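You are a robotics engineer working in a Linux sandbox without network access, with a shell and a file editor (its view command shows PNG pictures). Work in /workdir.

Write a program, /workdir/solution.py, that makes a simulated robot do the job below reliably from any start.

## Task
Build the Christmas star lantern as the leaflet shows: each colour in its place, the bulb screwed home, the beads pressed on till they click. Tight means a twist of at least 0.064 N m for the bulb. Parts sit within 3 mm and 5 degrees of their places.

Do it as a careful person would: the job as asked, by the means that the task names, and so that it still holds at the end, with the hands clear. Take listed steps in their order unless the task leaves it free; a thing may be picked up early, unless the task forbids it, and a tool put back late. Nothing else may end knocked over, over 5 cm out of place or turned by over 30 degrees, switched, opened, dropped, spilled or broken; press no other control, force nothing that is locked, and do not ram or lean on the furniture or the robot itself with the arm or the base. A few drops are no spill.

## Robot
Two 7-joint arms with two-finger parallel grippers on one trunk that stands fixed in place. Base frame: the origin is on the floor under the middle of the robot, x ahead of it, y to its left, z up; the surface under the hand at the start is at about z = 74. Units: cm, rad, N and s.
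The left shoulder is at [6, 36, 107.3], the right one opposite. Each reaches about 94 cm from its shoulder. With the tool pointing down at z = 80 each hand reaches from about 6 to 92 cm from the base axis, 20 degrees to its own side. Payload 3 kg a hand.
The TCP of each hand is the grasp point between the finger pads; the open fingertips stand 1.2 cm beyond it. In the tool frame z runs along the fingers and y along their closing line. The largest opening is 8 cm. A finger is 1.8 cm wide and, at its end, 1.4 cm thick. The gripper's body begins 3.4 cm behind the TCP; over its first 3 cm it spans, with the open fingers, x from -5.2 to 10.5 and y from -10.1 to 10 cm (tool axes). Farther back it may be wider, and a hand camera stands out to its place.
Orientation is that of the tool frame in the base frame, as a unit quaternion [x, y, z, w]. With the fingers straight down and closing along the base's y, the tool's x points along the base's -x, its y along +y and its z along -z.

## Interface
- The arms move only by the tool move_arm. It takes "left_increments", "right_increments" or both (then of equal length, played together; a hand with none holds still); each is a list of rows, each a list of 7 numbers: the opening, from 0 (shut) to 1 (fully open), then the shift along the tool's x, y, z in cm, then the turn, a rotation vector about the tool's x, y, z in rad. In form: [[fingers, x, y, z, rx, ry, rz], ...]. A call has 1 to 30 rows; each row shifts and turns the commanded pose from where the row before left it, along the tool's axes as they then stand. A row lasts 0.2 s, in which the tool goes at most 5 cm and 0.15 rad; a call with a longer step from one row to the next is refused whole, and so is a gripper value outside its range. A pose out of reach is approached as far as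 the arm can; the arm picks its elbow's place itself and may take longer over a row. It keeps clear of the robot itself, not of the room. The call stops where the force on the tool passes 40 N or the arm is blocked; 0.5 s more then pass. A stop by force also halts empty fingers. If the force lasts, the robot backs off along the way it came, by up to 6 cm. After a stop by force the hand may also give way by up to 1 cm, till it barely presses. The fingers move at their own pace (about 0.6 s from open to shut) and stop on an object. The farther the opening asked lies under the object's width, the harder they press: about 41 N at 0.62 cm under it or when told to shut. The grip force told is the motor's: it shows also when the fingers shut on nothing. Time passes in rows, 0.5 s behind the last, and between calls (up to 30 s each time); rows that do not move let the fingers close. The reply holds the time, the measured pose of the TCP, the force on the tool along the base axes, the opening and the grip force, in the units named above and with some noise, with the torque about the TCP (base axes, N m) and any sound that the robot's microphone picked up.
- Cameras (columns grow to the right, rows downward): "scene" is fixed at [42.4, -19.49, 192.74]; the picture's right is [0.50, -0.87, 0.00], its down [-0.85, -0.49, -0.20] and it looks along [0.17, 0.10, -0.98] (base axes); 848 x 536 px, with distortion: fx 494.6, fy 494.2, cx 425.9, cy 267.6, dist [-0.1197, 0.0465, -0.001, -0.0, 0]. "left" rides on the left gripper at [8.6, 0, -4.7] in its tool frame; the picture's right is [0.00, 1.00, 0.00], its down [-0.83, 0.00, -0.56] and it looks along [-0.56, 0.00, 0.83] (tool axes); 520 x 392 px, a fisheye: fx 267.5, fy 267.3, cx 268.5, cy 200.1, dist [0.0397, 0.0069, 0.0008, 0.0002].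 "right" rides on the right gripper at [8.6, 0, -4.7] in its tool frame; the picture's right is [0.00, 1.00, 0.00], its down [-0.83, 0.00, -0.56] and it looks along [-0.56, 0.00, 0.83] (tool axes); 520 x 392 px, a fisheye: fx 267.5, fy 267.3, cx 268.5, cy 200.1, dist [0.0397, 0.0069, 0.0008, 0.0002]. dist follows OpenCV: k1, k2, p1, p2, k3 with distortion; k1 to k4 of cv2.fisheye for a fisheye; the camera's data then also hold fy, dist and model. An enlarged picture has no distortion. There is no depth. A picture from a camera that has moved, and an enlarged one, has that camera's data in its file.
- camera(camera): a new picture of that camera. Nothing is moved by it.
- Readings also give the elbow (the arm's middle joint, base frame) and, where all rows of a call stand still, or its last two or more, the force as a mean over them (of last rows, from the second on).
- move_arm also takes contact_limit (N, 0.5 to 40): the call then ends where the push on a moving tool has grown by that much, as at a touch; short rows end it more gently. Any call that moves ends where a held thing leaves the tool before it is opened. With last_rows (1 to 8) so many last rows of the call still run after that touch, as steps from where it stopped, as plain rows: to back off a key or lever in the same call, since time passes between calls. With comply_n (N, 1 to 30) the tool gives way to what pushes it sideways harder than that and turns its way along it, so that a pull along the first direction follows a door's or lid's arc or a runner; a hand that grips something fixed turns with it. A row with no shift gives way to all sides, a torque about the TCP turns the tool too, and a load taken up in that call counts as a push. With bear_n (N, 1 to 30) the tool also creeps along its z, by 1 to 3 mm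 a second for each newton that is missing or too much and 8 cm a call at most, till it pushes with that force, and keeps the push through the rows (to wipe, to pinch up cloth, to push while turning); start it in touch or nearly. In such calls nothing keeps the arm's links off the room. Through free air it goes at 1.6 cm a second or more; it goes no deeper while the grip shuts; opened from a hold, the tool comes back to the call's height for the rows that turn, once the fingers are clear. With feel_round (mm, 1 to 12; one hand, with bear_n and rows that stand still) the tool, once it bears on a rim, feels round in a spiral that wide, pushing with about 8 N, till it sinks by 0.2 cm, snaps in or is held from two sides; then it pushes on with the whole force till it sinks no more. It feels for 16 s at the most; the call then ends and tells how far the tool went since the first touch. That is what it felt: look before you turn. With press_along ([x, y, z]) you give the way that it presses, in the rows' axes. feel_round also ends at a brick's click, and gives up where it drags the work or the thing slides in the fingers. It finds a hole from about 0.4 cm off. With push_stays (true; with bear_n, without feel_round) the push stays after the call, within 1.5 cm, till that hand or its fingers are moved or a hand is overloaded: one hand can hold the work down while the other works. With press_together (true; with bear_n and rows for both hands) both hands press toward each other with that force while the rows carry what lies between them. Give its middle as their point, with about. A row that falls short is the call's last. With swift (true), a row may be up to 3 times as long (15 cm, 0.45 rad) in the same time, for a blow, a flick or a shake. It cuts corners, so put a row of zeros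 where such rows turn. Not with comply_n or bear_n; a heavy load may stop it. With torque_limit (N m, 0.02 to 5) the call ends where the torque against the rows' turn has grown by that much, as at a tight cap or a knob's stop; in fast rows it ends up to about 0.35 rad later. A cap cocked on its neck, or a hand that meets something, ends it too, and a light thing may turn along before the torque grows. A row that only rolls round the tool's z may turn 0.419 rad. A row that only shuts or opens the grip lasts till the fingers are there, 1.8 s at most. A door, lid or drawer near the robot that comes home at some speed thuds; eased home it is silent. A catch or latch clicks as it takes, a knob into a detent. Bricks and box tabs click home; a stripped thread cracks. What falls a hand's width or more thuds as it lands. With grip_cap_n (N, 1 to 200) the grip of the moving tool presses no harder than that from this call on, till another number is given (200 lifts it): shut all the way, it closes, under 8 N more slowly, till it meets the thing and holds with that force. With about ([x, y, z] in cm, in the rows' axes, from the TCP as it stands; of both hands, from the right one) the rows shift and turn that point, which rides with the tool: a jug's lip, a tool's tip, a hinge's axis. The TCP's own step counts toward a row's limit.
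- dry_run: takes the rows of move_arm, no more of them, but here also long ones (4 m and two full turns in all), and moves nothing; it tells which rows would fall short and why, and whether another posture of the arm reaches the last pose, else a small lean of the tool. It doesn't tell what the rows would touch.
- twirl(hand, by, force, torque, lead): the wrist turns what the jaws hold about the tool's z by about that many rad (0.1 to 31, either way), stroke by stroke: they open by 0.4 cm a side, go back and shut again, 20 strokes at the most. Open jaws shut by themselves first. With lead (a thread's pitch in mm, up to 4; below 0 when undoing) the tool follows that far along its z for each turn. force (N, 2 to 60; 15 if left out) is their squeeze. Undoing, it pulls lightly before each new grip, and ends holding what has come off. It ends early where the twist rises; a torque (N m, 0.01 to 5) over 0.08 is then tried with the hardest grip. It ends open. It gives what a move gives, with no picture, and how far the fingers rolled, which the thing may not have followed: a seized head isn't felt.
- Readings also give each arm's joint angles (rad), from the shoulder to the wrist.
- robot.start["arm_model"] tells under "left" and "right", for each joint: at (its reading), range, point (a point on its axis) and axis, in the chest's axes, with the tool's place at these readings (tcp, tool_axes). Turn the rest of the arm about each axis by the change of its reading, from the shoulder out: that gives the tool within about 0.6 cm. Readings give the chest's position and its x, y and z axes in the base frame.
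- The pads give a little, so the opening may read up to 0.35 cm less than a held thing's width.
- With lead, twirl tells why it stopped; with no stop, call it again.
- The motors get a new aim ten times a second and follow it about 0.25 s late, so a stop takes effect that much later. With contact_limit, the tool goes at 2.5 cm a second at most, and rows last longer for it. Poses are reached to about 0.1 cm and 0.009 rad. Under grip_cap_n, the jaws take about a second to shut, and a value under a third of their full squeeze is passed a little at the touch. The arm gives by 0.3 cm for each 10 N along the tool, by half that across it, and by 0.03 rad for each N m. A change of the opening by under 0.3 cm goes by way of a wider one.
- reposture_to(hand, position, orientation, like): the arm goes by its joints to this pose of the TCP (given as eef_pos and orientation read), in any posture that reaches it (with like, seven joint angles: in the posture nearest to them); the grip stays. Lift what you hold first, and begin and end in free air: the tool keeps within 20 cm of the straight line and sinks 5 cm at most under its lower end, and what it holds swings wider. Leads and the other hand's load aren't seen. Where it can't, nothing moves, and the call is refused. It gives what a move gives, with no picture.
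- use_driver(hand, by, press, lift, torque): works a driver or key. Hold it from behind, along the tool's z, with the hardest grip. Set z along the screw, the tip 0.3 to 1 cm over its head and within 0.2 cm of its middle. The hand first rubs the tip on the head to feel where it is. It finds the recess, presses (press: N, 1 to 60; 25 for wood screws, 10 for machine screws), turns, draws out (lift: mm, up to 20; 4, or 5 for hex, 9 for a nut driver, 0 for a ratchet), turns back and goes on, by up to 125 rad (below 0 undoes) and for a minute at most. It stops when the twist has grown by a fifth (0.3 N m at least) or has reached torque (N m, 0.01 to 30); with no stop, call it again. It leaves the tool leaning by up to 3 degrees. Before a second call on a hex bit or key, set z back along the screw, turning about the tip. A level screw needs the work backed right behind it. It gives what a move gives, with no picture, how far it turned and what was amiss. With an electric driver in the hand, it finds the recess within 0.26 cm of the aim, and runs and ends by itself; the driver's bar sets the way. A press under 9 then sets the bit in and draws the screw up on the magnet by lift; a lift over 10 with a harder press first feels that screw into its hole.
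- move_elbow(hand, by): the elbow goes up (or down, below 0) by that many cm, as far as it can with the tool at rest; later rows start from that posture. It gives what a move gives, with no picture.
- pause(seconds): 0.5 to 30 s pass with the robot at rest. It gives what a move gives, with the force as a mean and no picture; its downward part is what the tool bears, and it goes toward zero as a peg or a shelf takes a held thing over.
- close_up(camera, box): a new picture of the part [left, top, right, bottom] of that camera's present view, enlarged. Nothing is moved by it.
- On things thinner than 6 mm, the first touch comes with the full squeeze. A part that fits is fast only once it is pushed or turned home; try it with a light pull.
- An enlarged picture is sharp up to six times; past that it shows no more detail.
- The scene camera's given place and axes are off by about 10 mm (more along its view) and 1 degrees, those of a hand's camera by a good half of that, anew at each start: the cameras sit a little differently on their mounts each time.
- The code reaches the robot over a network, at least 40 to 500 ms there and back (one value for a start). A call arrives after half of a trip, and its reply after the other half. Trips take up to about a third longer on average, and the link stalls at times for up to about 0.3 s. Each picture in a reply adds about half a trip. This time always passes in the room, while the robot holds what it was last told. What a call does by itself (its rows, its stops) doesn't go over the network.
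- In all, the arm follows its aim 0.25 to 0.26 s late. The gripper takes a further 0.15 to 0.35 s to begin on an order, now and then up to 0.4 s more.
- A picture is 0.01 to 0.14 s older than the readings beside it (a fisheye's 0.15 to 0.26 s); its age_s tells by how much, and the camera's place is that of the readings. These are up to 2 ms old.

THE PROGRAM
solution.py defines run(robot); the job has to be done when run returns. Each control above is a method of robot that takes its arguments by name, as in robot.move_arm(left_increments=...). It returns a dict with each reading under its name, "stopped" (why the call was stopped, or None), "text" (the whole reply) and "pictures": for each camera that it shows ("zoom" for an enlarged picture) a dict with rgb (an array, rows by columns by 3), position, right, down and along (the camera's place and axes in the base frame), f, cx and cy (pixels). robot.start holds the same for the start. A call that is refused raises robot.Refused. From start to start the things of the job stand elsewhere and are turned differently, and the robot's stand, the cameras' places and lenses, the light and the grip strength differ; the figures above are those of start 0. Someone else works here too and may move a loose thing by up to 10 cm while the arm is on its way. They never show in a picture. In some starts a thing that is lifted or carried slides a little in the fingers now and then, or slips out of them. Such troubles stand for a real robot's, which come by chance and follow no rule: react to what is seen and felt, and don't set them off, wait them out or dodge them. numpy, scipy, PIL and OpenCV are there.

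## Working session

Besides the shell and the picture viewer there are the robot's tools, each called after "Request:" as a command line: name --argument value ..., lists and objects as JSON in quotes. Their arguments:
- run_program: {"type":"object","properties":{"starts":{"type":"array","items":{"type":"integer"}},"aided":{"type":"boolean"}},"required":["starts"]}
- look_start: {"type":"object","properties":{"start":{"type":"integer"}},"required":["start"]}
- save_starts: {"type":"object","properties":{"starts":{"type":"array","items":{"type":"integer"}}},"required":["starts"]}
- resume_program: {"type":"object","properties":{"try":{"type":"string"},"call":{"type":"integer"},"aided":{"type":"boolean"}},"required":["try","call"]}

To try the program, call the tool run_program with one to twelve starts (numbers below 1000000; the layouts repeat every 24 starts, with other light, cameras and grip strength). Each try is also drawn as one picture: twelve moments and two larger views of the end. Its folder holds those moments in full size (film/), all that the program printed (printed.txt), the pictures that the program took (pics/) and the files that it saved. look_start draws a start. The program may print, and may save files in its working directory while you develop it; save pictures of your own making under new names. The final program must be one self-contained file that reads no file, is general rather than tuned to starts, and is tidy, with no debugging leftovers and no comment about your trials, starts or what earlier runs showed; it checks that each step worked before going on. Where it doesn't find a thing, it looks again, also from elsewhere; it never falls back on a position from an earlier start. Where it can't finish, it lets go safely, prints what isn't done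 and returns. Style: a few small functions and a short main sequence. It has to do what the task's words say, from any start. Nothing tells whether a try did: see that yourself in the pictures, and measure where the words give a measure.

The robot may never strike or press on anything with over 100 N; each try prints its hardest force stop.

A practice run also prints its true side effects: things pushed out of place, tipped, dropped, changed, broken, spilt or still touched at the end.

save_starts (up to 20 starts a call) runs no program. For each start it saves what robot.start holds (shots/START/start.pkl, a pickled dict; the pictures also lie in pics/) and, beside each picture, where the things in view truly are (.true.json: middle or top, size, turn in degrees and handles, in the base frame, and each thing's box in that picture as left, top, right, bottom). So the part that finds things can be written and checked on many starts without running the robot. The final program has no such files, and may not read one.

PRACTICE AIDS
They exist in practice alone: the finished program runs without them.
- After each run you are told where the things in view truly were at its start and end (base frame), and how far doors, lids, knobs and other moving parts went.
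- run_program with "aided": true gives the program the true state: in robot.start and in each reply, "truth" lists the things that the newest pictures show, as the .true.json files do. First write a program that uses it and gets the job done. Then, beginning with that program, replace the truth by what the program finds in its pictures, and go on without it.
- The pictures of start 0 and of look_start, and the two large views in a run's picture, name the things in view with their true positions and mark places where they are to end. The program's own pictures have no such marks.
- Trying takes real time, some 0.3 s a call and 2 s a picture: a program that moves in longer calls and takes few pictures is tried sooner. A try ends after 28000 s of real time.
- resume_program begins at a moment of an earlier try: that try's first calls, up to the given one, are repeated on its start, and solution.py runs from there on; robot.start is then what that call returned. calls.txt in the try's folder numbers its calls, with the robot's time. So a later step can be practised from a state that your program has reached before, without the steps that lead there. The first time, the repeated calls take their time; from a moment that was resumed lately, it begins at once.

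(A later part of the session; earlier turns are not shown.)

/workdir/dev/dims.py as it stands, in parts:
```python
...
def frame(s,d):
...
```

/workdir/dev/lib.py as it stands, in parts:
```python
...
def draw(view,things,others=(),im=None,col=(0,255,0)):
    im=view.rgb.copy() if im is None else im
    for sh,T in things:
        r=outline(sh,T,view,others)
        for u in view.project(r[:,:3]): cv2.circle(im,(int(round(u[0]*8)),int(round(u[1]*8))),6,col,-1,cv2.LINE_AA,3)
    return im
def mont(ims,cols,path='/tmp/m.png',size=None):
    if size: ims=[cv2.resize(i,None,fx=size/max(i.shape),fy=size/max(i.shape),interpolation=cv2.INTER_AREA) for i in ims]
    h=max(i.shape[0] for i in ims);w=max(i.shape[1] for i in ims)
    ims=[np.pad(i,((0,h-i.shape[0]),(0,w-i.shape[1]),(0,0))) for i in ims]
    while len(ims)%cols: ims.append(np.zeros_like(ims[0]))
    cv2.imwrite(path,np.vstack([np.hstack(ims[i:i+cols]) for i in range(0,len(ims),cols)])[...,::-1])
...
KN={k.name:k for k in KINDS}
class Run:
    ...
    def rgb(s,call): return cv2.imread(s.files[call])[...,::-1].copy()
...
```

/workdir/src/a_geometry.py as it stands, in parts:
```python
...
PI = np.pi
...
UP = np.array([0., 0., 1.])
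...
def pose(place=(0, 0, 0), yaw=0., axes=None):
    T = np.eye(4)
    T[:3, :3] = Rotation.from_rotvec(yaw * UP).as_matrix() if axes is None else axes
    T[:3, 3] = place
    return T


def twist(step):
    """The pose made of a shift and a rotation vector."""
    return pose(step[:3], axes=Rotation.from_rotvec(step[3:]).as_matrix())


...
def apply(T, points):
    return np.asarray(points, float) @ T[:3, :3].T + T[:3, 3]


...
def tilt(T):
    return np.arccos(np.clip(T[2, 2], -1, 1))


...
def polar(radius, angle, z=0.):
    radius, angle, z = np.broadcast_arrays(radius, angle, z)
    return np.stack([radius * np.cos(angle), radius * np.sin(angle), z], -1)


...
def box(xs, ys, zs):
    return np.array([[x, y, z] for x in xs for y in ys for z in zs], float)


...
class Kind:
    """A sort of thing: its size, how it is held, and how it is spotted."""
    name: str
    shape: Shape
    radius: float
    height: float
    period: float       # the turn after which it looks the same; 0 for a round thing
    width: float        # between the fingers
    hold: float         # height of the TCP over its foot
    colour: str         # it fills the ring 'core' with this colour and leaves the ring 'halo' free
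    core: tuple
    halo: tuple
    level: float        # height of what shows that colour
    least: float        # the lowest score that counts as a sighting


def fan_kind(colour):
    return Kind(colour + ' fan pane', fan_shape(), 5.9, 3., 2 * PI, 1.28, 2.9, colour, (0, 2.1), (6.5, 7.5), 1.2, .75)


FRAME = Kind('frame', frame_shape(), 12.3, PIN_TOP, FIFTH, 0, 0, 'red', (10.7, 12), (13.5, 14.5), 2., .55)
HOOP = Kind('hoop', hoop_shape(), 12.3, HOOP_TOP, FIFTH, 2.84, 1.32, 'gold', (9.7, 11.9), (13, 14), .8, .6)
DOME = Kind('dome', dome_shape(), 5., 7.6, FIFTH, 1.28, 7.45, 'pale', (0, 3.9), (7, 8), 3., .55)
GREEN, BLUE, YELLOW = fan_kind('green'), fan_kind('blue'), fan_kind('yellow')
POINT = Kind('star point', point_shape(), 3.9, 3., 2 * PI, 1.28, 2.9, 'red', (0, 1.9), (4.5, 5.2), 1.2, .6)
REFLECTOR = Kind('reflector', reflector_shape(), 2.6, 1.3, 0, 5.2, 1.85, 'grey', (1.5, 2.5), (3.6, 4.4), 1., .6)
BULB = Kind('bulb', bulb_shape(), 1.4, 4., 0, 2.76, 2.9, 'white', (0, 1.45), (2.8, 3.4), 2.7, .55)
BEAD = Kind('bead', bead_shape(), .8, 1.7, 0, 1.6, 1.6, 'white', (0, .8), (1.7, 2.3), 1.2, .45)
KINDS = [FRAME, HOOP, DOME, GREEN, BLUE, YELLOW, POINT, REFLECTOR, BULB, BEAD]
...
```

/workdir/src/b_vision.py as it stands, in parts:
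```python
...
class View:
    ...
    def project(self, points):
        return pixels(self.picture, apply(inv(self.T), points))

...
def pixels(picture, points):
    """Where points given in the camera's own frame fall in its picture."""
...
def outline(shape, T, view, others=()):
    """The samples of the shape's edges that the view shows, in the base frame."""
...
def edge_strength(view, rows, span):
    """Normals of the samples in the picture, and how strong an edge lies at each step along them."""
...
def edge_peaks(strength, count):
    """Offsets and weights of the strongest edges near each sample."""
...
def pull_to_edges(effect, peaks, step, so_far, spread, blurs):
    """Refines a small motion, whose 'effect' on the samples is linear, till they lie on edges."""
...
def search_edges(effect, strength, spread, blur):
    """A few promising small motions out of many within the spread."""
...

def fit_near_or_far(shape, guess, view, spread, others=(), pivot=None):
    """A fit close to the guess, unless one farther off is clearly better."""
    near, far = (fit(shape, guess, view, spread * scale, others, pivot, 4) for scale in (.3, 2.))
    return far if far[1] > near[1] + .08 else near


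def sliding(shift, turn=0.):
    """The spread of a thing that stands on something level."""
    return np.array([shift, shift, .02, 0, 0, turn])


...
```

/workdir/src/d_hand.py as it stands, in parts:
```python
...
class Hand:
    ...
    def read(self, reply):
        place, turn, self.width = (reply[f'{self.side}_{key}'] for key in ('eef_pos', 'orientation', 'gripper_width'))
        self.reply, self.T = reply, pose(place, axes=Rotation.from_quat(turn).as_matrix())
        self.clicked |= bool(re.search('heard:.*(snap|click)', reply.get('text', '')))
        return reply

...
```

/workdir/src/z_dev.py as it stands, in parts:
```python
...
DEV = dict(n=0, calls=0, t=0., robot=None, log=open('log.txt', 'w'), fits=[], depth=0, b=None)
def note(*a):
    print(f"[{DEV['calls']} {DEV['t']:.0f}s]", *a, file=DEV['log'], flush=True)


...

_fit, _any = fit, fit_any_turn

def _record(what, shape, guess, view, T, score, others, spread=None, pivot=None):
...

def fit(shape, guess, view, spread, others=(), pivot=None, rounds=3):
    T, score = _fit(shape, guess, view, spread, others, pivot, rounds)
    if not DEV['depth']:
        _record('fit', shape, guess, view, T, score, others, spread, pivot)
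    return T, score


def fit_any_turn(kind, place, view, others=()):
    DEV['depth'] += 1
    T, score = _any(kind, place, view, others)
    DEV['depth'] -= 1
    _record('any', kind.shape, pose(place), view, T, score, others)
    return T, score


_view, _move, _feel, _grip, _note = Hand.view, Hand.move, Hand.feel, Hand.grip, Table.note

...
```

```bash
cd /workdir; python3 - <<'E'
p='src/b_vision.py'; s=open(p).read()
a=s.index("def fit(shape"); b=s.index("def fit_near_or_far")
s=s[:a]+'''def picture_shifts(view, points, pivot):
    """How the points move in the picture with each of the six small motions about the pivot."""
    moved = [view.project(apply(pivot @ twist(1e-3 * motion) @ inv(pivot), points)) for motion in np.eye(6)]
    return (np.array(moved) - view.project(points)) / 1e-3


def fit(shape, guess, views, spread, others=(), pivot=None, rounds=3):
    """The pose near the guess at which the shape's edges match the pictures, and how well (0 to 1).

    'spread' tells how far the guess may be off, as shifts and turns in the pivot's frame.
    """
    pivot = pose(guess[:3, 3]) if pivot is None else pivot
    spread, moved, T, score = np.maximum(spread, 1e-5), np.zeros(6), guess, 0.
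    for turn in range(rounds):
        seen = [(view, outline(shape, T, view, others)) for view in views]
        seen = [(view, rows[::1 + len(rows) // (900 if turn else 300)]) for view, rows in seen if len(rows) >= 15]
        if not seen:
            return T, 0.
        shifts = np.concatenate([picture_shifts(view, rows[:, :3], pivot) for view, rows in seen], axis=1)
        reach = np.sqrt(((shifts * spread[:, None, None]) ** 2).sum(0).mean())
        span = 7 if turn else int(np.clip(3 * reach, 6, 90))
        across, strength = map(np.concatenate, zip(*(edge_strength(view, rows, span) for view, rows in seen)))
        effect, peaks = (shifts * across).sum(2).T, edge_peaks(strength, 4 + span // 8)
        blur = max(2., span / 10)
        starts = [np.zeros(6), *(() if turn else search_edges(effect, strength, spread, blur))]
        score, step = max((pull_to_edges(effect, peaks, start, moved, spread, np.geomspace(blur, 1, 10))
                           for start in starts), key=lambda result: result[0])
        moved += step
        T = pivot @ twist(moved) @ inv(pivot) @ guess
    return T, score


def best(fits, count=1):
    return sorted(fits, key=lambda result: -result[1])[:count]


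'''+s[b:]
s=s.replace("fit(shape, guess, view, spread * scale","fit(shape, guess, [view], spread * scale")
a=s.index("def fit_any_turn")
s=s[:a]+'''def fit_any_turn(kind, place, view):
    """Fits an upright thing of which only the rough place is known."""
    count = max(1, int(kind.period * kind.radius / 1.2))
    spread = sliding(.5, .5 * kind.period / count)
    tries = [fit(kind.shape, pose(place, k * kind.period / count), [view], spread, rounds=1) for k in range(count)]
    return best(fit(kind.shape, T, [view], spread / 3) for T, _ in best(tries, 6))[0]


def blank_out(view, things):
    """Wipes the edges of known things from a view."""
    free = np.ones(view.rgb.shape[:2], np.uint8)
    for shape, T in things:
        rows = outline(shape, T, view, things)
        half = rows[:, 3:6] * .7 * shape.spacing
        ends = view.project(np.stack([rows[:, :3] - half, rows[:, :3] + half], 1))
        cv2.polylines(free, list(np.rint(ends).astype(np.int32)), False, 0, 4)
    view.slopes = [slope * free[..., None] for slope in view.slopes]


def edge_maps(view, reach):
    """For eight directions, how strong an edge runs that way within reach of each pixel."""
    maps, (dx, dy) = [], view.slopes
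    for x, y, _ in polar(1, np.arange(8) * PI / 8).astype(np.float32):
        strength = np.sqrt(np.maximum(((dy * x - dx * y) ** 2 - 3 * (dx * x + dy * y) ** 2).sum(2), 0))
        maps.append(cv2.GaussianBlur(maximum_filter(strength / (strength + 2), reach), (0, 0), reach / 3))
    return np.array(maps)


def slide_to_edges(shape, T, view, maps, shifts):
    """The pose, out of the given shifts of T, whose outline lies best on the edges."""
    rows = outline(shape, T, view)
    if len(rows) < 15:
        return T, 0.
    rows = rows[::1 + len(rows) // 50]
    x, y = (view.project(rows[:, :3] + .01 * rows[:, 3:6]) - view.project(rows[:, :3])).T
    u, v = np.rint(view.project(rows[:, :3] + shifts[:, None])).astype(int).transpose(2, 0, 1)
    ways = np.rint(np.arctan2(y, x) * 8 / PI).astype(int) % 8
    scores = maps[ways, v.clip(0, maps.shape[1] - 1), u.clip(0, maps.shape[2] - 1)].mean(1)
    return pose(shifts[scores.argmax()]) @ T, scores.max()


def tumbled(kind, count):
    """Random ways in which a thing may have come to rest."""
    random = np.random.default_rng(0)
    for _ in range(count):
        lying = kind.waist > 0 and random.random() < .75
        tipped = twist([0, 0, 0, *random.normal(0, 1 / (3 + .3 * kind.radius), 2), 0])
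        yield tipped @ pose(random.uniform(0, 3) * UP, random.uniform(0, 2 * PI)) @ (lie(kind) if lying else np.eye(4))


def fit_any_way(kind, place, radius, views, others=()):
    """Fits a thing that may be tipped or lying, somewhere within a radius of the place."""
    steps = np.arange(-radius, radius, .4)
    shifts = box(steps, steps, [0])
    shifts, fits = shifts[norm(shifts, axis=1) < radius], []
    spread = np.array([.25, .25, .8, *[1 / (6 + kind.radius)] * 3])
    for view in views:
        blank_out(view, others)
    for view in views:
        maps = edge_maps(view, int(.4 * view.picture['f'] / norm(view.T[:3, 3] - place)) | 1)
        tries = [slide_to_edges(kind.shape, pose(place) @ T, view, maps, shifts) for T in tumbled(kind, 400)]
        for T, _ in best(tries, 16):
            pivot = pose(apply(T, kind.height / 2 * UP), axes=view.T[:3, :3])
            pivot[:3, :3] = Rotation.align_vectors([pivot[:3, 3] - view.T[:3, 3]], [UP])[0].as_matrix()
            fits.append(fit(kind.shape, fit(kind.shape, T, [view], spread, others, pivot)[0], views, spread / 2, others, pivot))
    return best(fit(kind.shape, T, views, spread[[0, 0, 0, 3, 3, 3]] / 2, others) for T, _ in best(fits, 5))[0]
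'''
open(p,'w').write(s)

p='src/a_geometry.py'; s=open(p).read()
s=s.replace("""    least: float        # the lowest score that counts as a sighting
""","""    least: float        # the lowest score that counts as a sighting
    waist: float = 0.   # where along its axis it is held when it has fallen on its side; 0 if it doesn't
""")
s=s.replace("(2.8, 3.4), 2.7, .55)","(2.8, 3.4), 2.7, .55, 2.6)").replace("(1.7, 2.3), 1.2, .45)","(1.7, 2.3), 1.2, .45, 1.05)")
s=s.replace('''def fan_kind(''','''def lie(kind):
    """The pose of a thing on its side, with its waist over the origin and its foot toward x."""
    return twist([kind.waist, 0, kind.width / 2, 0, -PI / 2, 0])


def fan_kind(''')
open(p,'w').write(s)
import re
for p in ('src/e_builder.py','src/f_build.py'):
    s=open(p).read()
    s=re.sub(r"= fit\((\w+\.shape), ([\w.]+), view,",r"= fit(\1, \2, [view],",s)
    open(p,'w').write(s)
p='src/z_dev.py'; s=open(p).read()
s=s.replace("_fit, _any = fit, fit_any_turn","_fit, _any, _way = fit, fit_any_turn, fit_any_way")
s=s.replace("_record('fit', shape, guess, view, T","_record('fit', shape, guess, view[0], T")
a=s.index("def fit_any_turn("); b=s.index("_view, _move")
s=s[:a]+'''def fit_any_turn(kind, place, view):
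    DEV['depth'] += 1
    T, score = _any(kind, place, view)
    DEV['depth'] -= 1
    _record('any', kind.shape, pose(place), view, T, score, ())
    return T, score


def fit_any_way(kind, place, radius, views, others=()):
    DEV['depth'] += 1
    T, score = _way(kind, place, radius, views, others)
    DEV['depth'] -= 1
    for view in views:
        _record('way', kind.shape, pose(place), view, T, score, others, radius)
    note('  tilt', tilt(T))
    return T, score


'''+s[b:]
open(p,'w').write(s)
E
grep -n " fit(" src/e_builder.py src/f_build.py | cut -c1-140
cat > /tmp/a.py <<'E'
exec(open('/workdir/dev/lib.py').read())
r=Run('013_start102'); sn=[f for f in r.fits if f['who']=='snap']; ims=[]
for i,kind in ((0,BULB),(3,YELLOW),(6,DOME),(3,BULB),(0,POINT),(3,POINT),(3,BEAD),(0,REFLECTOR),(3,DOME)):
    f=sn[i+2]; vs=[r.view(sn[i+2]),r.view(sn[i+1])]
    others=[(FRAME.shape,f['frame'])]+[(KN[n].shape,f['frame']@s) for n,s in f['built']]
    t=time.time(); T,sc=fit_any_way(kind,f['frame'][:3,3],13.5,vs,others)
    print(kind.name,'%.2f'%sc,apply(T,kind.height/2*UP).round(1),'tilt %.0f'%np.degrees(tilt(T)),'%.0fs'%(time.time()-t),flush=True)
    ims.append(draw(vs[0],[(kind.shape,T)],others))
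mont(ims,3,size=420)
E
python3 /tmp/a.py
```

```text
src/e_builder.py:151:        T, score = fit(FRAME.shape, T, [view], spread, [(kind.shape, T @ seat) for kind, seat in self.built], rounds=4)
src/e_builder.py:175:        T, score = fit(FRAME.shape, self.frame, [view], sliding(play, .08 * play), [*self.lantern(), *others])
src/f_build.py:56:        T, score = fit(kind.shape, T, [view], sliding(.2, .04 * bool(kind.period)))
bulb 0.72 [ 59.8 -19.7  76. ] tilt 89 36s
yellow fan pane 0.59 [ 64.8 -28.7  77.6] tilt 14 36s
dome 0.60 [ 68.8 -16.3  80.1] tilt 27 37s
bulb 0.70 [ 59.4 -19.7  75.3] tilt 19 31s
star point 0.44 [ 74.8 -10.1  75.9] tilt 27 31s
star point 0.51 [ 70.  -13.5  75.6] tilt 10 33s
bead 0.70 [ 67.1 -19.6  75.8] tilt 147 35s
reflector 0.23 [ 59.3 -20.2  74.2] tilt 27 34s
dome 0.27 [ 67.5 -18.2  77.7] tilt 20 39s
```

```bash
cd /workdir; python3 - <<'E'
p='src/b_vision.py'; s=open(p).read()
s=s.replace('''def blank_out(view, things):
    """Wipes the edges of known things from a view."""
    free = np.ones(view.rgb.shape[:2], np.uint8)
''','''def without(view, things):
    """The view with the edges of known things wiped out."""
    view, free = copy(view), np.ones(view.rgb.shape[:2], np.uint8)
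''').replace("""    view.slopes = [slope * free[..., None] for slope in view.slopes]
""","""    view.slopes = [slope * free[..., None] for slope in view.slopes]
    return view
""")
s=s.replace("""    u, v = np.rint(view.project(rows[:, :3] + shifts[:, None])).astype(int).transpose(2, 0, 1)
""","""    points = apply(inv(view.T), rows[:, :3]) + (shifts @ view.T[:3, :3])[:, None]
    u, v = np.rint(pixels(view.picture, points)).astype(int).transpose(2, 0, 1)
""")
a=s.index("def fit_any_way")
s=s[:a]+'''def fit_any_way(kind, place, radius, views, others=()):
    """Fits a thing that may be tipped or lying, somewhere within a radius of the place and not one of the others."""
    steps = np.arange(-radius, radius, .4)
    shifts = box(steps, steps, [0])
    shifts, fits = shifts[norm(shifts, axis=1) < radius], []
    spread, plain = np.array([.25, .25, .8, *[1 / (6 + kind.radius)] * 3]), [without(view, others) for view in views]
    for view in plain:
        maps = edge_maps(view, int(.4 * view.picture['f'] / norm(view.T[:3, 3] - place)) | 1)
        for T, _ in best((slide_to_edges(kind.shape, pose(place) @ T, view, maps, shifts) for T in tumbled(kind, 400)), 16):
            middle = apply(T, kind.height / 2 * UP)
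            pivot = pose(middle, axes=Rotation.align_vectors([middle - view.T[:3, 3]], [UP])[0].as_matrix())
            T = fit(kind.shape, T, [view], spread, pivot=pivot, rounds=2)[0]
            fits.append(fit(kind.shape, T, plain, spread / 2, others, pivot))
    fits = [fit(kind.shape, T, views, spread[[0, 0, 0, 3, 3, 3]] / 2, others) for T, _ in best(fits, 8)]
    new = [(T, score) for T, score in fits if all(shape is FRAME.shape or norm(T[:3, 3] - known[:3, 3]) > 1.2 for shape, known in others)]
    return best(new + [(pose(place), 0.)])[0]
'''
open(p,'w').write(s)
p='src/a_geometry.py'; s=open(p).read()
s=s.replace("import re\n","import re\nfrom copy import copy\n")
open(p,'w').write(s)
E
sed -i 's/(3,BULB),(0,POINT),(3,POINT),(3,BEAD),(0,REFLECTOR),(3,DOME)/(3,BULB),(0,POINT),(3,POINT),(3,GREEN)/' /tmp/a.py; python3 /tmp/a.py
cat > /tmp/b.py <<'E'
exec(open('/workdir/dev/lib.py').read())
import collections
for d in ['012_start100','012_start101','012_start103','012_start104','012_start105']:
    r=Run(d); F=[f for f in r.fits if 'n' in f]; row=[]
    for i,f in enumerate(F):
        if f['who']=='check_frame' and any(n=='hoop' for n,_ in f['others'][:-1]) and f['others'][-1][0]=='bead':
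            v=r.view(f); o=r.others(f); G=f['guess']; H=[T for n,T in f['others'] if n=='hoop'][0]; S=inv(G)@H; S[2,3]=2.28
            T,sc=fit(HOOP.shape,G@S,[v],sliding(.1,.008),[x for x in o if x[0] is not HOOP.shape]); T=T@inv(S)
            if F[i+1]['who']=='sits':
                B=F[i+1]['T']; seat=inv(f['T'])@F[i+1]['guess']
                B,_=fit(BEAD.shape,pose([*B[:2,3],G[2,3]+3.2]),[v],sliding(.1),o[:-1]+[(FRAME.shape,G)])
                row.append('%.2f/%.2f %.2f/%.2f'%(f['score'],norm((f['T']@seat-B)[:2,3]),sc,norm((T@seat-B)[:2,3])))
    print(d,' | '.join(row))
E
python3 /tmp/b.py
```

```text
bulb 0.78 [ 59.8 -19.7  76. ] tilt 89 38s
yellow fan pane 0.67 [ 64.8 -28.7  77.6] tilt 14 40s
dome 0.84 [ 68.8 -16.2  80. ] tilt 27 42s
bulb 0.78 [ 59.8 -19.7  75.9] tilt 88 35s
star point 0.39 [ 74.8 -10.2  75.9] tilt 25 30s
star point 0.41 [ 79.7 -20.4  75.7] tilt 25 18s
green fan pane 0.67 [ 64.8 -28.7  77.6] tilt 14 39sTraceback (most recent call last):
  File "/tmp/b.py", line 9, in <module>
    if F[i+1]['who']=='sits':
       ~^^^^^
IndexError: list index out of range
```

```bash
cd /workdir && ls -la src dev runs && wc -l src/* && cat src/a_geometry.py
```

```text
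dev:
total 68
drwxr-xr-x 2 agent agent 4096 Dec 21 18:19 .
drwxr-xr-x 8 agent agent 4096 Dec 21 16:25 ..
-rw-r--r-- 1 agent agent 3279 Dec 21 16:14 ba0.py
-rw-r--r-- 1 agent agent 2857 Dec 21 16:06 base.py
-rw-r--r-- 1 agent agent  435 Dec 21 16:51 blob.py
-rw-r--r-- 1 agent agent  679 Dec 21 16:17 chk.py
-rw-r--r-- 1 agent agent 3200 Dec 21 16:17 dims.json
-rw-r--r-- 1 agent agent 7550 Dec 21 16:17 dims.py
-rw-r--r-- 1 agent agent 4810 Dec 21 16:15 eng.py
-rwxr-xr-x 1 agent agent  254 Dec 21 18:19 lg.sh
-rw-r--r-- 1 agent agent 3179 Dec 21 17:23 lib.py
-rw-r--r-- 1 agent agent  528 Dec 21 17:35 main_full.py
-rwxr-xr-x 1 agent agent  178 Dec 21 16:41 mk.sh
-rw-r--r-- 1 agent agent  435 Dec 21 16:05 mont.py
-rwxr-xr-x 1 agent agent  234 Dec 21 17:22 tr.sh

runs:
total 152
drwxr-xr-x 36 agent agent  4096 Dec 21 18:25 .
drwxr-xr-x  8 agent agent  4096 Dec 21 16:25 ..
drwxr-xr-x  4 agent agent  4096 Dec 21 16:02 003_start6
drwxr-xr-x  4 agent agent  4096 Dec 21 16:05 004_start6
drwxr-xr-x  4 agent agent  4096 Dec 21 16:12 005_start6
drwxr-xr-x  4 agent agent  4096 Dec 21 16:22 006_start0
drwxr-xr-x  4 agent agent  4096 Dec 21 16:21 006_start1
drwxr-xr-x  4 agent agent  4096 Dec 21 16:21 006_start12
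drwxr-xr-x  4 agent agent  4096 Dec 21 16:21 006_start15
drwxr-xr-x  4 agent agent  4096 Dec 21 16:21 006_start17
drwxr-xr-x  4 agent agent  4096 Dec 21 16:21 006_start22
drwxr-xr-x  4 agent agent  4096 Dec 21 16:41 007_start21
drwxr-xr-x  4 agent agent  4096 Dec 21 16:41 007_start6
drwxr-xr-x  4 agent agent  4096 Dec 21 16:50 008_start21
drwxr-xr-x  4 agent agent  4096 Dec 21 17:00 009_start21
drwxr-xr-x  4 agent agent  4096 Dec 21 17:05 010_start21
drwxr-xr-x  4 agent agent  4096 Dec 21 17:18 011_start0
drwxr-xr-x  4 agent agent  4096 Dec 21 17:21 011_start1
drwxr-xr-x  4 agent agent  4096 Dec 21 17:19 011_start10
drwxr-xr-x  4 agent agent  4096 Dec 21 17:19 011_start12
drwxr-xr-x  4 agent agent  4096 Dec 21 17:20 011_start2
drwxr-xr-x  4 agent agent  4096 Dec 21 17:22 011_start22
drwxr-xr-x  4 agent agent  4096 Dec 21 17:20 011_start23
drwxr-xr-x  4 agent agent  4096 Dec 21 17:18 011_start4
drwxr-xr-x  4 agent agent  4096 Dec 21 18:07 012_start100
drwxr-xr-x  4 agent agent  4096 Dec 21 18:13 012_start101
drwxr-xr-x  4 agent agent  4096 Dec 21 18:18 012_start102
drwxr-xr-x  4 agent agent  4096 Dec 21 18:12 012_start103
drwxr-xr-x  4 agent agent  4096 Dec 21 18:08 012_start104
drwxr-xr-x  4 agent agent 12288 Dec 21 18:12 012_start105
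drwxr-xr-x  4 agent agent  4096 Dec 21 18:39 013_start100
drwxr-xr-x  4 agent agent  4096 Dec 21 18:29 013_start101
drwxr-xr-x  4 agent agent  4096 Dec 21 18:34 013_start102
drwxr-xr-x  4 agent agent  4096 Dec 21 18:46 013_start103
drwxr-xr-x  4 agent agent  4096 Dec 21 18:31 013_start104
drwxr-xr-x  4 agent agent  4096 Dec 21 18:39 013_start105

src:
total 80
drwxr-xr-x 2 agent agent  4096 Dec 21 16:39 .
drwxr-xr-x 8 agent agent  4096 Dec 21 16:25 ..
-rw-r--r-- 1 agent agent  9088 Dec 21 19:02 a_geometry.py
-rw-r--r-- 1 agent agent 12014 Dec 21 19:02 b_vision.py
-rw-r--r-- 1 agent agent  7414 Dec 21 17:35 c_table.py
-rw-r--r-- 1 agent agent  7514 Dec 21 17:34 d_hand.py
-rw-r--r-- 1 agent agent 10870 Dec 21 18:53 e_builder.py
-rw-r--r-- 1 agent agent 11715 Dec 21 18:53 f_build.py
-rw-r--r-- 1 agent agent  7890 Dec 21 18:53 z_dev.py
  236 src/a_geometry.py
  233 src/b_vision.py
  146 src/c_table.py
  161 src/d_hand.py
  212 src/e_builder.py
  254 src/f_build.py
  180 src/z_dev.py
 1422 total
"""Builds the star lantern: reflector, bulb, star points, fan panes, dome, hoop, beads.

Parts are spotted by colour in the hand cameras' wide pictures and then measured by fitting
edge models to close-ups.  The right hand does the building; a part that it cannot take from
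straight above is first brought to a free place near it.  Lengths are in cm, angles in rad.
"""
import re
from copy import copy
from dataclasses import dataclass

import cv2
import numpy as np
from numpy.linalg import inv, norm
from scipy.ndimage import gaussian_filter1d, maximum_filter
from scipy.optimize import least_squares
from scipy.spatial import ConvexHull
from scipy.spatial.transform import Rotation

PI = np.pi
FIFTH = 2 * PI / 5
UP = np.array([0., 0., 1.])


class Trouble(Exception):
    """A step did not work out."""


# ---------------------------------------------------------------- poses

def pose(place=(0, 0, 0), yaw=0., axes=None):
    T = np.eye(4)
    T[:3, :3] = Rotation.from_rotvec(yaw * UP).as_matrix() if axes is None else axes
    T[:3, 3] = place
    return T


def twist(step):
    """The pose made of a shift and a rotation vector."""
    return pose(step[:3], axes=Rotation.from_rotvec(step[3:]).as_matrix())


def untwist(T):
    return np.r_[T[:3, 3], Rotation.from_matrix(T[:3, :3]).as_rotvec()]


def apply(T, points):
    return np.asarray(points, float) @ T[:3, :3].T + T[:3, 3]


def raised(T, by):
    return pose(by * UP) @ T


def heading(T):
    return np.arctan2(T[1, 0] - T[0, 1], T[0, 0] + T[1, 1])


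def tilt(T):
    return np.arccos(np.clip(T[2, 2], -1, 1))


def wrap(angle, period=2 * PI):
    return (angle + period / 2) % period - period / 2


def polar(radius, angle, z=0.):
    radius, angle, z = np.broadcast_arrays(radius, angle, z)
    return np.stack([radius * np.cos(angle), radius * np.sin(angle), z], -1)


def circle(radius, z, centre=(0, 0), count=32):
    return polar(radius, np.arange(count) * 2 * PI / count, z) + [centre[0], centre[1], 0]


def box(xs, ys, zs):
    return np.array([[x, y, z] for x in xs for y in ys for z in zs], float)


# ---------------------------------------------------------------- shapes

def samples(start, end, spacing, wire=0.):
    """Rows of point, direction and wire radius along a line."""
    length = norm(end - start)
    count = max(1, int(length / spacing))
    return [[*(start + t * (end - start)), *((end - start) / length), wire]
            for t in (np.arange(count) + .5) / count]


class Shape:
    """What a camera sees of a thing: sharp edges, rounded bodies, and solids that hide edges."""

    def __init__(self, spacing=.25):
        self.spacing, self.edges, self.bodies, self.solids = spacing, [], [], []

    def line(self, points, closed=False, wire=0.):
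        points = np.array(points, float)
        for a, b in zip(points, np.roll(points, -1, 0) if closed else points[1:]):
            self.edges += samples(a, b, self.spacing, wire)
        return self

    def ring(self, radius, z, centre=(0, 0), count=32):
        return self.line(circle(radius, z, centre, count), closed=True)

    def solid(self, corners):
        self.solids.append(np.unique(ConvexHull(corners).equations.round(5), axis=0))
        return self

    def hollow(self, inner, outer, height):
        for k in range(24):
            self.solid([polar(r, (k + e) * PI / 12, z)
                        for r in (inner + .05, outer) for e in (0, 1) for z in (0, height)])
        return self

    def lathe(self, profile, centre=(0, 0), count=32):
        self.bodies.append(np.concatenate([circle(r, z, centre, count) for r, z in profile]))
        return self.solid(np.concatenate([circle(r, z, centre, 12) for r, z in profile]))

    def knob(self, foot, top):
        return self.lathe([(.64, foot), (.64, top - .345), (.305, top)]).ring(.305, top, count=12)


FLOOR, RIB_TOP, RIM_TOP, SOCKET_TOP, PIN_TOP, PIN_RING = .62, 1.45, 2.21, 2.27, 4.15, 11.31
HOOP_TOP = .87
FIFTHS = np.arange(5) * FIFTH


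def pane_shape(wires, foot, spokes):
    top = np.c_[wires, np.full(len(wires), 1.225)]
    foot = np.c_[foot, np.zeros(len(foot))]
    shape = Shape().line(top, closed=True, wire=.05).line(foot, closed=True)
    for corner in top[spokes]:
        shape.line([corner, corner + (1 - .7 / norm(corner[:2])) * (1.5 * UP - corner)], wire=.04)
    return shape.solid(np.r_[top, foot, [1.45 * UP]]).knob(1.4, 3.)


def point_shape():
    return pane_shape([(3.744, 0), (-1.605, 2.594), (-1.605, -2.594)],
                      [(3.87, 0), (-1.668, 2.708), (-1.668, -2.708)], [0, 1, 2])


def fan_shape():
    def sector(apex, radius, half):
        return np.r_[[[apex, 0]], polar(radius, np.linspace(-half, half, 7))[:, :2] - [7.756, 0]]
    return pane_shape(sector(-2.172, 10.371, .582), sector(-2.248, 10.41, .589), [0, 1, 3, 5, 7])


def dome_shape():
    foot, eaves, crown = polar(4.91, FIFTHS), polar(4.91, FIFTHS, 2.836), polar(1.06, FIFTHS, 6.)
    shape = Shape().line(foot, closed=True).line(eaves, closed=True, wire=.05)
    for low, high in zip(eaves, crown):
        shape.line([low, high], wire=.05)
    return shape.solid(np.r_[foot, eaves * [.99, .99, 1], crown - .05 * UP]).knob(6., 7.61)


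def hoop_shape():
    shape = Shape(.8).ring(9.38, HOOP_TOP, count=96).ring(12.22, HOOP_TOP, count=96)
    for k in range(30):
        size, radius, z = (.88, 10.81, HOOP_TOP + .02) if k % 6 else (.335, PIN_RING, HOOP_TOP)
        shape.ring(size, z, polar(radius, k * PI / 15), 12)
    return shape.hollow(9.38, 12.22, HOOP_TOP)


def bulb_shape():
    glass = [(.93, 1.22), (1.375, 2.06), (1.375, 3.17), (.93, 3.8), (.31, 4.03)]
    return Shape(.2).lathe(glass).lathe([(.6, .1), (.6, 1.22)])


def bead_shape():
    shape = Shape(.12).lathe([(.81, 0), (.81, 1.05)]).ring(.81, 1.05).ring(.705, 1.36)
    return shape.lathe([(.705, 1.05), (.705, 1.36), (.31, 1.66)])


def reflector_shape():
    shape = Shape().ring(2.6, 1.29, count=48).ring(2.4, 1.29, count=48).ring(1.278, .283)
    return shape.ring(2.6, 0, count=48).hollow(2.4, 2.6, 1.29)


def frame_shape(ribs=True):
    shape = Shape(.6).ring(10.5, RIM_TOP, count=96).ring(12.22, RIM_TOP, count=96)
    shape.hollow(10.5, 12.22, RIM_TOP)
    for angle in FIFTHS:
        pin = [(.297, RIM_TOP), (.297, PIN_TOP - .15), (.18, PIN_TOP)]
        shape.lathe(pin, polar(PIN_RING, angle), 16)
        tip, left, right = polar(10.52, angle), polar(5.2, angle + PI / 5), polar(5.2, angle - PI / 5)
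        for a, b in ((tip, left), (right, tip), (right, left)) if ribs else ():
            along = (b - a) / norm(b - a)
            side = .14 * np.cross(UP, along)
            section = [side + FLOOR * UP, side + 1.3 * UP, RIB_TOP * UP, 1.3 * UP - side, FLOOR * UP - side]
            shape.solid([end + corner for end in (a, b) for corner in section])
            for corner in section:
                shape.line([a + .7 * along + corner, b - .7 * along + corner])
    return shape


def loop_shape():
    side = np.array([(12.3, 1.43, 1.15), (13.85, 1.43, 1.15), (14.57, 1.1, 1.15), (14.9, .4, 1.15)])
    return Shape(.15).line(np.r_[side, side[::-1] * [1, -1, 1]], wire=.3)


@dataclass(eq=False)
class Kind:
    """A sort of thing: its size, how it is held, and how it is spotted."""
    name: str
    shape: Shape
    radius: float
    height: float
    period: float       # the turn after which it looks the same; 0 for a round thing
    width: float        # between the fingers
    hold: float         # height of the TCP over its foot
    colour: str         # it fills the ring 'core' with this colour and leaves the ring 'halo' free
    core: tuple
    halo: tuple
    level: float        # height of what shows that colour
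    least: float        # the lowest score that counts as a sighting
    waist: float = 0.   # where along its axis it is held when it has fallen on its side; 0 if it doesn't


def lie(kind):
    """The pose of a thing on its side, with its waist over the origin and its foot toward x."""
    return twist([kind.waist, 0, kind.width / 2, 0, -PI / 2, 0])


def fan_kind(colour):
    return Kind(colour + ' fan pane', fan_shape(), 5.9, 3., 2 * PI, 1.28, 2.9, colour, (0, 2.1), (6.5, 7.5), 1.2, .75)


FRAME = Kind('frame', frame_shape(), 12.3, PIN_TOP, FIFTH, 0, 0, 'red', (10.7, 12), (13.5, 14.5), 2., .55)
HOOP = Kind('hoop', hoop_shape(), 12.3, HOOP_TOP, FIFTH, 2.84, 1.32, 'gold', (9.7, 11.9), (13, 14), .8, .6)
DOME = Kind('dome', dome_shape(), 5., 7.6, FIFTH, 1.28, 7.45, 'pale', (0, 3.9), (7, 8), 3., .55)
GREEN, BLUE, YELLOW = fan_kind('green'), fan_kind('blue'), fan_kind('yellow')
POINT = Kind('star point', point_shape(), 3.9, 3., 2 * PI, 1.28, 2.9, 'red', (0, 1.9), (4.5, 5.2), 1.2, .6)
REFLECTOR = Kind('reflector', reflector_shape(), 2.6, 1.3, 0, 5.2, 1.85, 'grey', (1.5, 2.5), (3.6, 4.4), 1., .6)
BULB = Kind('bulb', bulb_shape(), 1.4, 4., 0, 2.76, 2.9, 'white', (0, 1.45), (2.8, 3.4), 2.7, .55, 2.6)
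BEAD = Kind('bead', bead_shape(), .8, 1.7, 0, 1.6, 1.6, 'white', (0, .8), (1.7, 2.3), 1.2, .45, 1.05)
KINDS = [FRAME, HOOP, DOME, GREEN, BLUE, YELLOW, POINT, REFLECTOR, BULB, BEAD]
LOOP = loop_shape()
```

```bash
cd /workdir && cat src/b_vision.py
```

```text
# ---------------------------------------------------------------- fitting shapes to pictures

def stated_pose(picture):
    axes = Rotation.from_matrix(np.array([picture[key] for key in ('right', 'down', 'along')]).T)
    return pose(picture['position'], axes=axes.as_matrix())


class View:
    """One picture of a hand camera; 'mount' corrects the camera's stated pose."""

    def __init__(self, picture, mount, fingers=()):
        self.stated = stated_pose(picture)
        self.T = self.stated @ mount
        self.picture, self.rgb, self.fingers = picture, picture['rgb'], list(fingers)
        lab = cv2.cvtColor(self.rgb.astype(np.float32) / 255, cv2.COLOR_RGB2Lab)
        lab = cv2.GaussianBlur(lab * np.float32([1, 1.5, 1.5]), (0, 0), .8)
        self.slopes = cv2.Sobel(lab, -1, 1, 0) / 8, cv2.Sobel(lab, -1, 0, 1) / 8

    def project(self, points):
        return pixels(self.picture, apply(inv(self.T), points))

    def shows(self, points, margin=4):
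        spots = self.project(points)
        ahead = (points - self.T[:3, 3]) @ self.T[:3, 2] > 1
        return ahead & (spots >= margin).all(-1) & (spots < np.array(self.rgb.shape[1::-1]) - margin).all(-1)


def pixels(picture, points):
    """Where points given in the camera's own frame fall in its picture."""
    flat = points[..., :2] / np.maximum(points[..., 2:], 1e-3)
    if picture.get('model') == 'fisheye':
        off = norm(flat, axis=-1, keepdims=True) + 1e-9
        angle = np.arctan(off)
        flat = flat / off * angle * np.polyval([*picture['dist'][3::-1], 1], angle ** 2)
    return flat * [picture['f'], picture.get('fy', picture['f'])] + [picture['cx'], picture['cy']]


def hidden(points, eye, things):
    """Which points lie behind a solid of one of the things (pairs of shape and pose)."""
    behind = np.zeros(len(points), bool)
    for shape, T in things:
        local, origin = apply(inv(T), points), apply(inv(T), eye)
        for planes in shape.solids:
            near = local @ planes[:, :3].T + planes[:, 3] + .04
            far = planes[:, :3] @ origin + planes[:, 3] + .04
            cut = near / (near - far + 1e-12)
            enters, leaves = np.where(near > far, cut, 0).max(1), np.where(near > far, 1, cut).min(1)
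            behind |= enters.clip(0) < leaves.clip(None, 1)
    return behind


def outline(shape, T, view, others=()):
    """The samples of the shape's edges that the view shows, in the base frame."""
    rows = list(shape.edges)
    for body in shape.bodies:
        hull = cv2.convexHull(view.project(apply(T, body)).astype(np.float32), returnPoints=False)[:, 0]
        for a, b in zip(body[hull], body[np.roll(hull, 1)]):
            rows += samples(a, b, min(shape.spacing, .25))
    rows = np.array(rows)
    rows = np.c_[apply(T, rows[:, :3]), rows[:, 3:6] @ T[:3, :3].T, rows[:, 6]]
    rows = rows[view.shows(rows[:, :3])]
    return rows[~hidden(rows[:, :3], view.T[:3, 3], [(shape, T), *view.fingers, *others])]


def edge_strength(view, rows, span):
    """Normals of the samples in the picture, and how strong an edge lies at each step along them."""
    spots = view.project(rows[:, :3])
    along = view.project(rows[:, :3] + .01 * rows[:, 3:6]) - spots
    along /= norm(along, axis=1, keepdims=True) + 1e-12
    across = along[:, ::-1] * [-1, 1]
    wire = rows[:, 6] * view.picture['f'] / norm(rows[:, :3] - view.T[:3, 3], axis=1)
    strength = 1.
    for side in (wire, -wire):
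        steps = np.arange(-span, span + 1.) + side[:, None]
        grid = spots[:, None] + steps[..., None] * across[:, None]
        taps = [(grid + k * along[:, None]).astype(np.float32) for k in (-1.5, 0, 1.5)]
        dx, dy = (sum(cv2.remap(slope, tap, None, cv2.INTER_LINEAR) for tap in taps) / 3 for slope in view.slopes)
        power = [((dx * way[:, None, :1] + dy * way[:, None, 1:]) ** 2).sum(2) for way in (across, along)]
        strength = strength * np.maximum(power[0] - 3 * power[1], 0) ** .25
    return across, strength


def edge_peaks(strength, count):
    """Offsets and weights of the strongest edges near each sample."""
    before, at, after = strength[:, :-2], strength[:, 1:-1], strength[:, 2:]
    height = np.where((at > before) & (at >= after), at, 0)
    best = np.argsort(-height, axis=1)[:, :count]
    fine = (.5 * (before - after) / np.minimum(before - 2 * at + after, -1e-6)).clip(-.5, .5)
    offset = best - (at.shape[1] - 1) / 2 + np.take_along_axis(fine, best, 1)
    height = np.take_along_axis(height, best, 1)
    return offset, height ** 2 / (height ** 2 + 1) * np.sqrt(height / (height[:, :1] + 1e-6))


def pull_to_edges(effect, peaks, step, so_far, spread, blurs):
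    """Refines a small motion, whose 'effect' on the samples is linear, till they lie on edges."""
    offset, weight = peaks
    for blur in blurs:
        near = weight * np.exp(-.5 * ((offset - (effect @ step)[:, None]) / blur) ** 2)
        total = near.sum(1)
        target, trust = (near * offset).sum(1) / (total + 1e-9), .25 * total / (total + .15) / blur ** 2
        step = np.linalg.solve((effect.T * trust) @ effect + np.diag(spread ** -2.),
                               effect.T @ (trust * target) - so_far / spread ** 2)
    match = weight * np.exp(-.5 * ((offset - (effect @ step)[:, None]) / 1.2) ** 2)
    return match.max(1).mean(), step


def search_edges(effect, strength, spread, blur):
    """A few promising small motions out of many within the spread."""
    span = strength.shape[1] // 2
    reward = gaussian_filter1d(strength / (strength + 2), blur, axis=1)
    reward[:, [0, -1]] = 0
    tries = np.random.default_rng(0).normal(size=(2000, 6)) * spread
    index = np.rint(tries @ effect.T + span).astype(int).clip(0, 2 * span)
    return tries[np.argsort(-reward[np.arange(len(effect)), index].sum(1))[:5]]


def picture_shifts(view, points, pivot):
    """How the points move in the picture with each of the six small motions about the pivot."""
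    moved = [view.project(apply(pivot @ twist(1e-3 * motion) @ inv(pivot), points)) for motion in np.eye(6)]
    return (np.array(moved) - view.project(points)) / 1e-3


def fit(shape, guess, views, spread, others=(), pivot=None, rounds=3):
    """The pose near the guess at which the shape's edges match the pictures, and how well (0 to 1).

    'spread' tells how far the guess may be off, as shifts and turns in the pivot's frame.
    """
    pivot = pose(guess[:3, 3]) if pivot is None else pivot
    spread, moved, T, score = np.maximum(spread, 1e-5), np.zeros(6), guess, 0.
    for turn in range(rounds):
        seen = [(view, outline(shape, T, view, others)) for view in views]
        seen = [(view, rows[::1 + len(rows) // (900 if turn else 300)]) for view, rows in seen if len(rows) >= 15]
        if not seen:
            return T, 0.
        shifts = np.concatenate([picture_shifts(view, rows[:, :3], pivot) for view, rows in seen], axis=1)
        reach = np.sqrt(((shifts * spread[:, None, None]) ** 2).sum(0).mean())
        span = 7 if turn else int(np.clip(3 * reach, 6, 90))
        across, strength = map(np.concatenate, zip(*(edge_strength(view, rows, span) for view, rows in seen)))
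        effect, peaks = (shifts * across).sum(2).T, edge_peaks(strength, 4 + span // 8)
        blur = max(2., span / 10)
        starts = [np.zeros(6), *(() if turn else search_edges(effect, strength, spread, blur))]
        score, step = max((pull_to_edges(effect, peaks, start, moved, spread, np.geomspace(blur, 1, 10))
                           for start in starts), key=lambda result: result[0])
        moved += step
        T = pivot @ twist(moved) @ inv(pivot) @ guess
    return T, score


def best(fits, count=1):
    return sorted(fits, key=lambda result: -result[1])[:count]


def fit_near_or_far(shape, guess, view, spread, others=(), pivot=None):
    """A fit close to the guess, unless one farther off is clearly better."""
    near, far = (fit(shape, guess, [view], spread * scale, others, pivot, 4) for scale in (.3, 2.))
    return far if far[1] > near[1] + .08 else near


def sliding(shift, turn=0.):
    """The spread of a thing that stands on something level."""
    return np.array([shift, shift, .02, 0, 0, turn])


def fit_any_turn(kind, place, view):
    """Fits an upright thing of which only the rough place is known."""
    count = max(1, int(kind.period * kind.radius / 1.2))
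    spread = sliding(.5, .5 * kind.period / count)
    tries = [fit(kind.shape, pose(place, k * kind.period / count), [view], spread, rounds=1) for k in range(count)]
    return best(fit(kind.shape, T, [view], spread / 3) for T, _ in best(tries, 6))[0]


def without(view, things):
    """The view with the edges of known things wiped out."""
    view, free = copy(view), np.ones(view.rgb.shape[:2], np.uint8)
    for shape, T in things:
        rows = outline(shape, T, view, things)
        half = rows[:, 3:6] * .7 * shape.spacing
        ends = view.project(np.stack([rows[:, :3] - half, rows[:, :3] + half], 1))
        cv2.polylines(free, list(np.rint(ends).astype(np.int32)), False, 0, 4)
    view.slopes = [slope * free[..., None] for slope in view.slopes]
    return view


def edge_maps(view, reach):
    """For eight directions, how strong an edge runs that way within reach of each pixel."""
    maps, (dx, dy) = [], view.slopes
    for x, y, _ in polar(1, np.arange(8) * PI / 8).astype(np.float32):
        strength = np.sqrt(np.maximum(((dy * x - dx * y) ** 2 - 3 * (dx * x + dy * y) ** 2).sum(2), 0))
        maps.append(cv2.GaussianBlur(maximum_filter(strength / (strength + 2), reach), (0, 0), reach / 3))
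    return np.array(maps)


def slide_to_edges(shape, T, view, maps, shifts):
    """The pose, out of the given shifts of T, whose outline lies best on the edges."""
    rows = outline(shape, T, view)
    if len(rows) < 15:
        return T, 0.
    rows = rows[::1 + len(rows) // 50]
    x, y = (view.project(rows[:, :3] + .01 * rows[:, 3:6]) - view.project(rows[:, :3])).T
    points = apply(inv(view.T), rows[:, :3]) + (shifts @ view.T[:3, :3])[:, None]
    u, v = np.rint(pixels(view.picture, points)).astype(int).transpose(2, 0, 1)
    ways = np.rint(np.arctan2(y, x) * 8 / PI).astype(int) % 8
    scores = maps[ways, v.clip(0, maps.shape[1] - 1), u.clip(0, maps.shape[2] - 1)].mean(1)
    return pose(shifts[scores.argmax()]) @ T, scores.max()


def tumbled(kind, count):
    """Random ways in which a thing may have come to rest."""
    random = np.random.default_rng(0)
    for _ in range(count):
        lying = kind.waist > 0 and random.random() < .75
        tipped = twist([0, 0, 0, *random.normal(0, 1 / (3 + .3 * kind.radius), 2), 0])
        yield tipped @ pose(random.uniform(0, 3) * UP, random.uniform(0, 2 * PI)) @ (lie(kind) if lying else np.eye(4))


def fit_any_way(kind, place, radius, views, others=()):
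    """Fits a thing that may be tipped or lying, somewhere within a radius of the place and not one of the others."""
    steps = np.arange(-radius, radius, .4)
    shifts = box(steps, steps, [0])
    shifts, fits = shifts[norm(shifts, axis=1) < radius], []
    spread, plain = np.array([.25, .25, .8, *[1 / (6 + kind.radius)] * 3]), [without(view, others) for view in views]
    for view in plain:
        maps = edge_maps(view, int(.4 * view.picture['f'] / norm(view.T[:3, 3] - place)) | 1)
        for T, _ in best((slide_to_edges(kind.shape, pose(place) @ T, view, maps, shifts) for T in tumbled(kind, 400)), 16):
            middle = apply(T, kind.height / 2 * UP)
            pivot = pose(middle, axes=Rotation.align_vectors([middle - view.T[:3, 3]], [UP])[0].as_matrix())
            T = fit(kind.shape, T, [view], spread, pivot=pivot, rounds=2)[0]
            fits.append(fit(kind.shape, T, plain, spread / 2, others, pivot))
    fits = [fit(kind.shape, T, views, spread[[0, 0, 0, 3, 3, 3]] / 2, others) for T, _ in best(fits, 8)]
    new = [(T, score) for T, score in fits if all(shape is FRAME.shape or norm(T[:3, 3] - known[:3, 3]) > 1.2 for shape, known in others)]
    return best(new + [(pose(place), 0.)])[0]
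```

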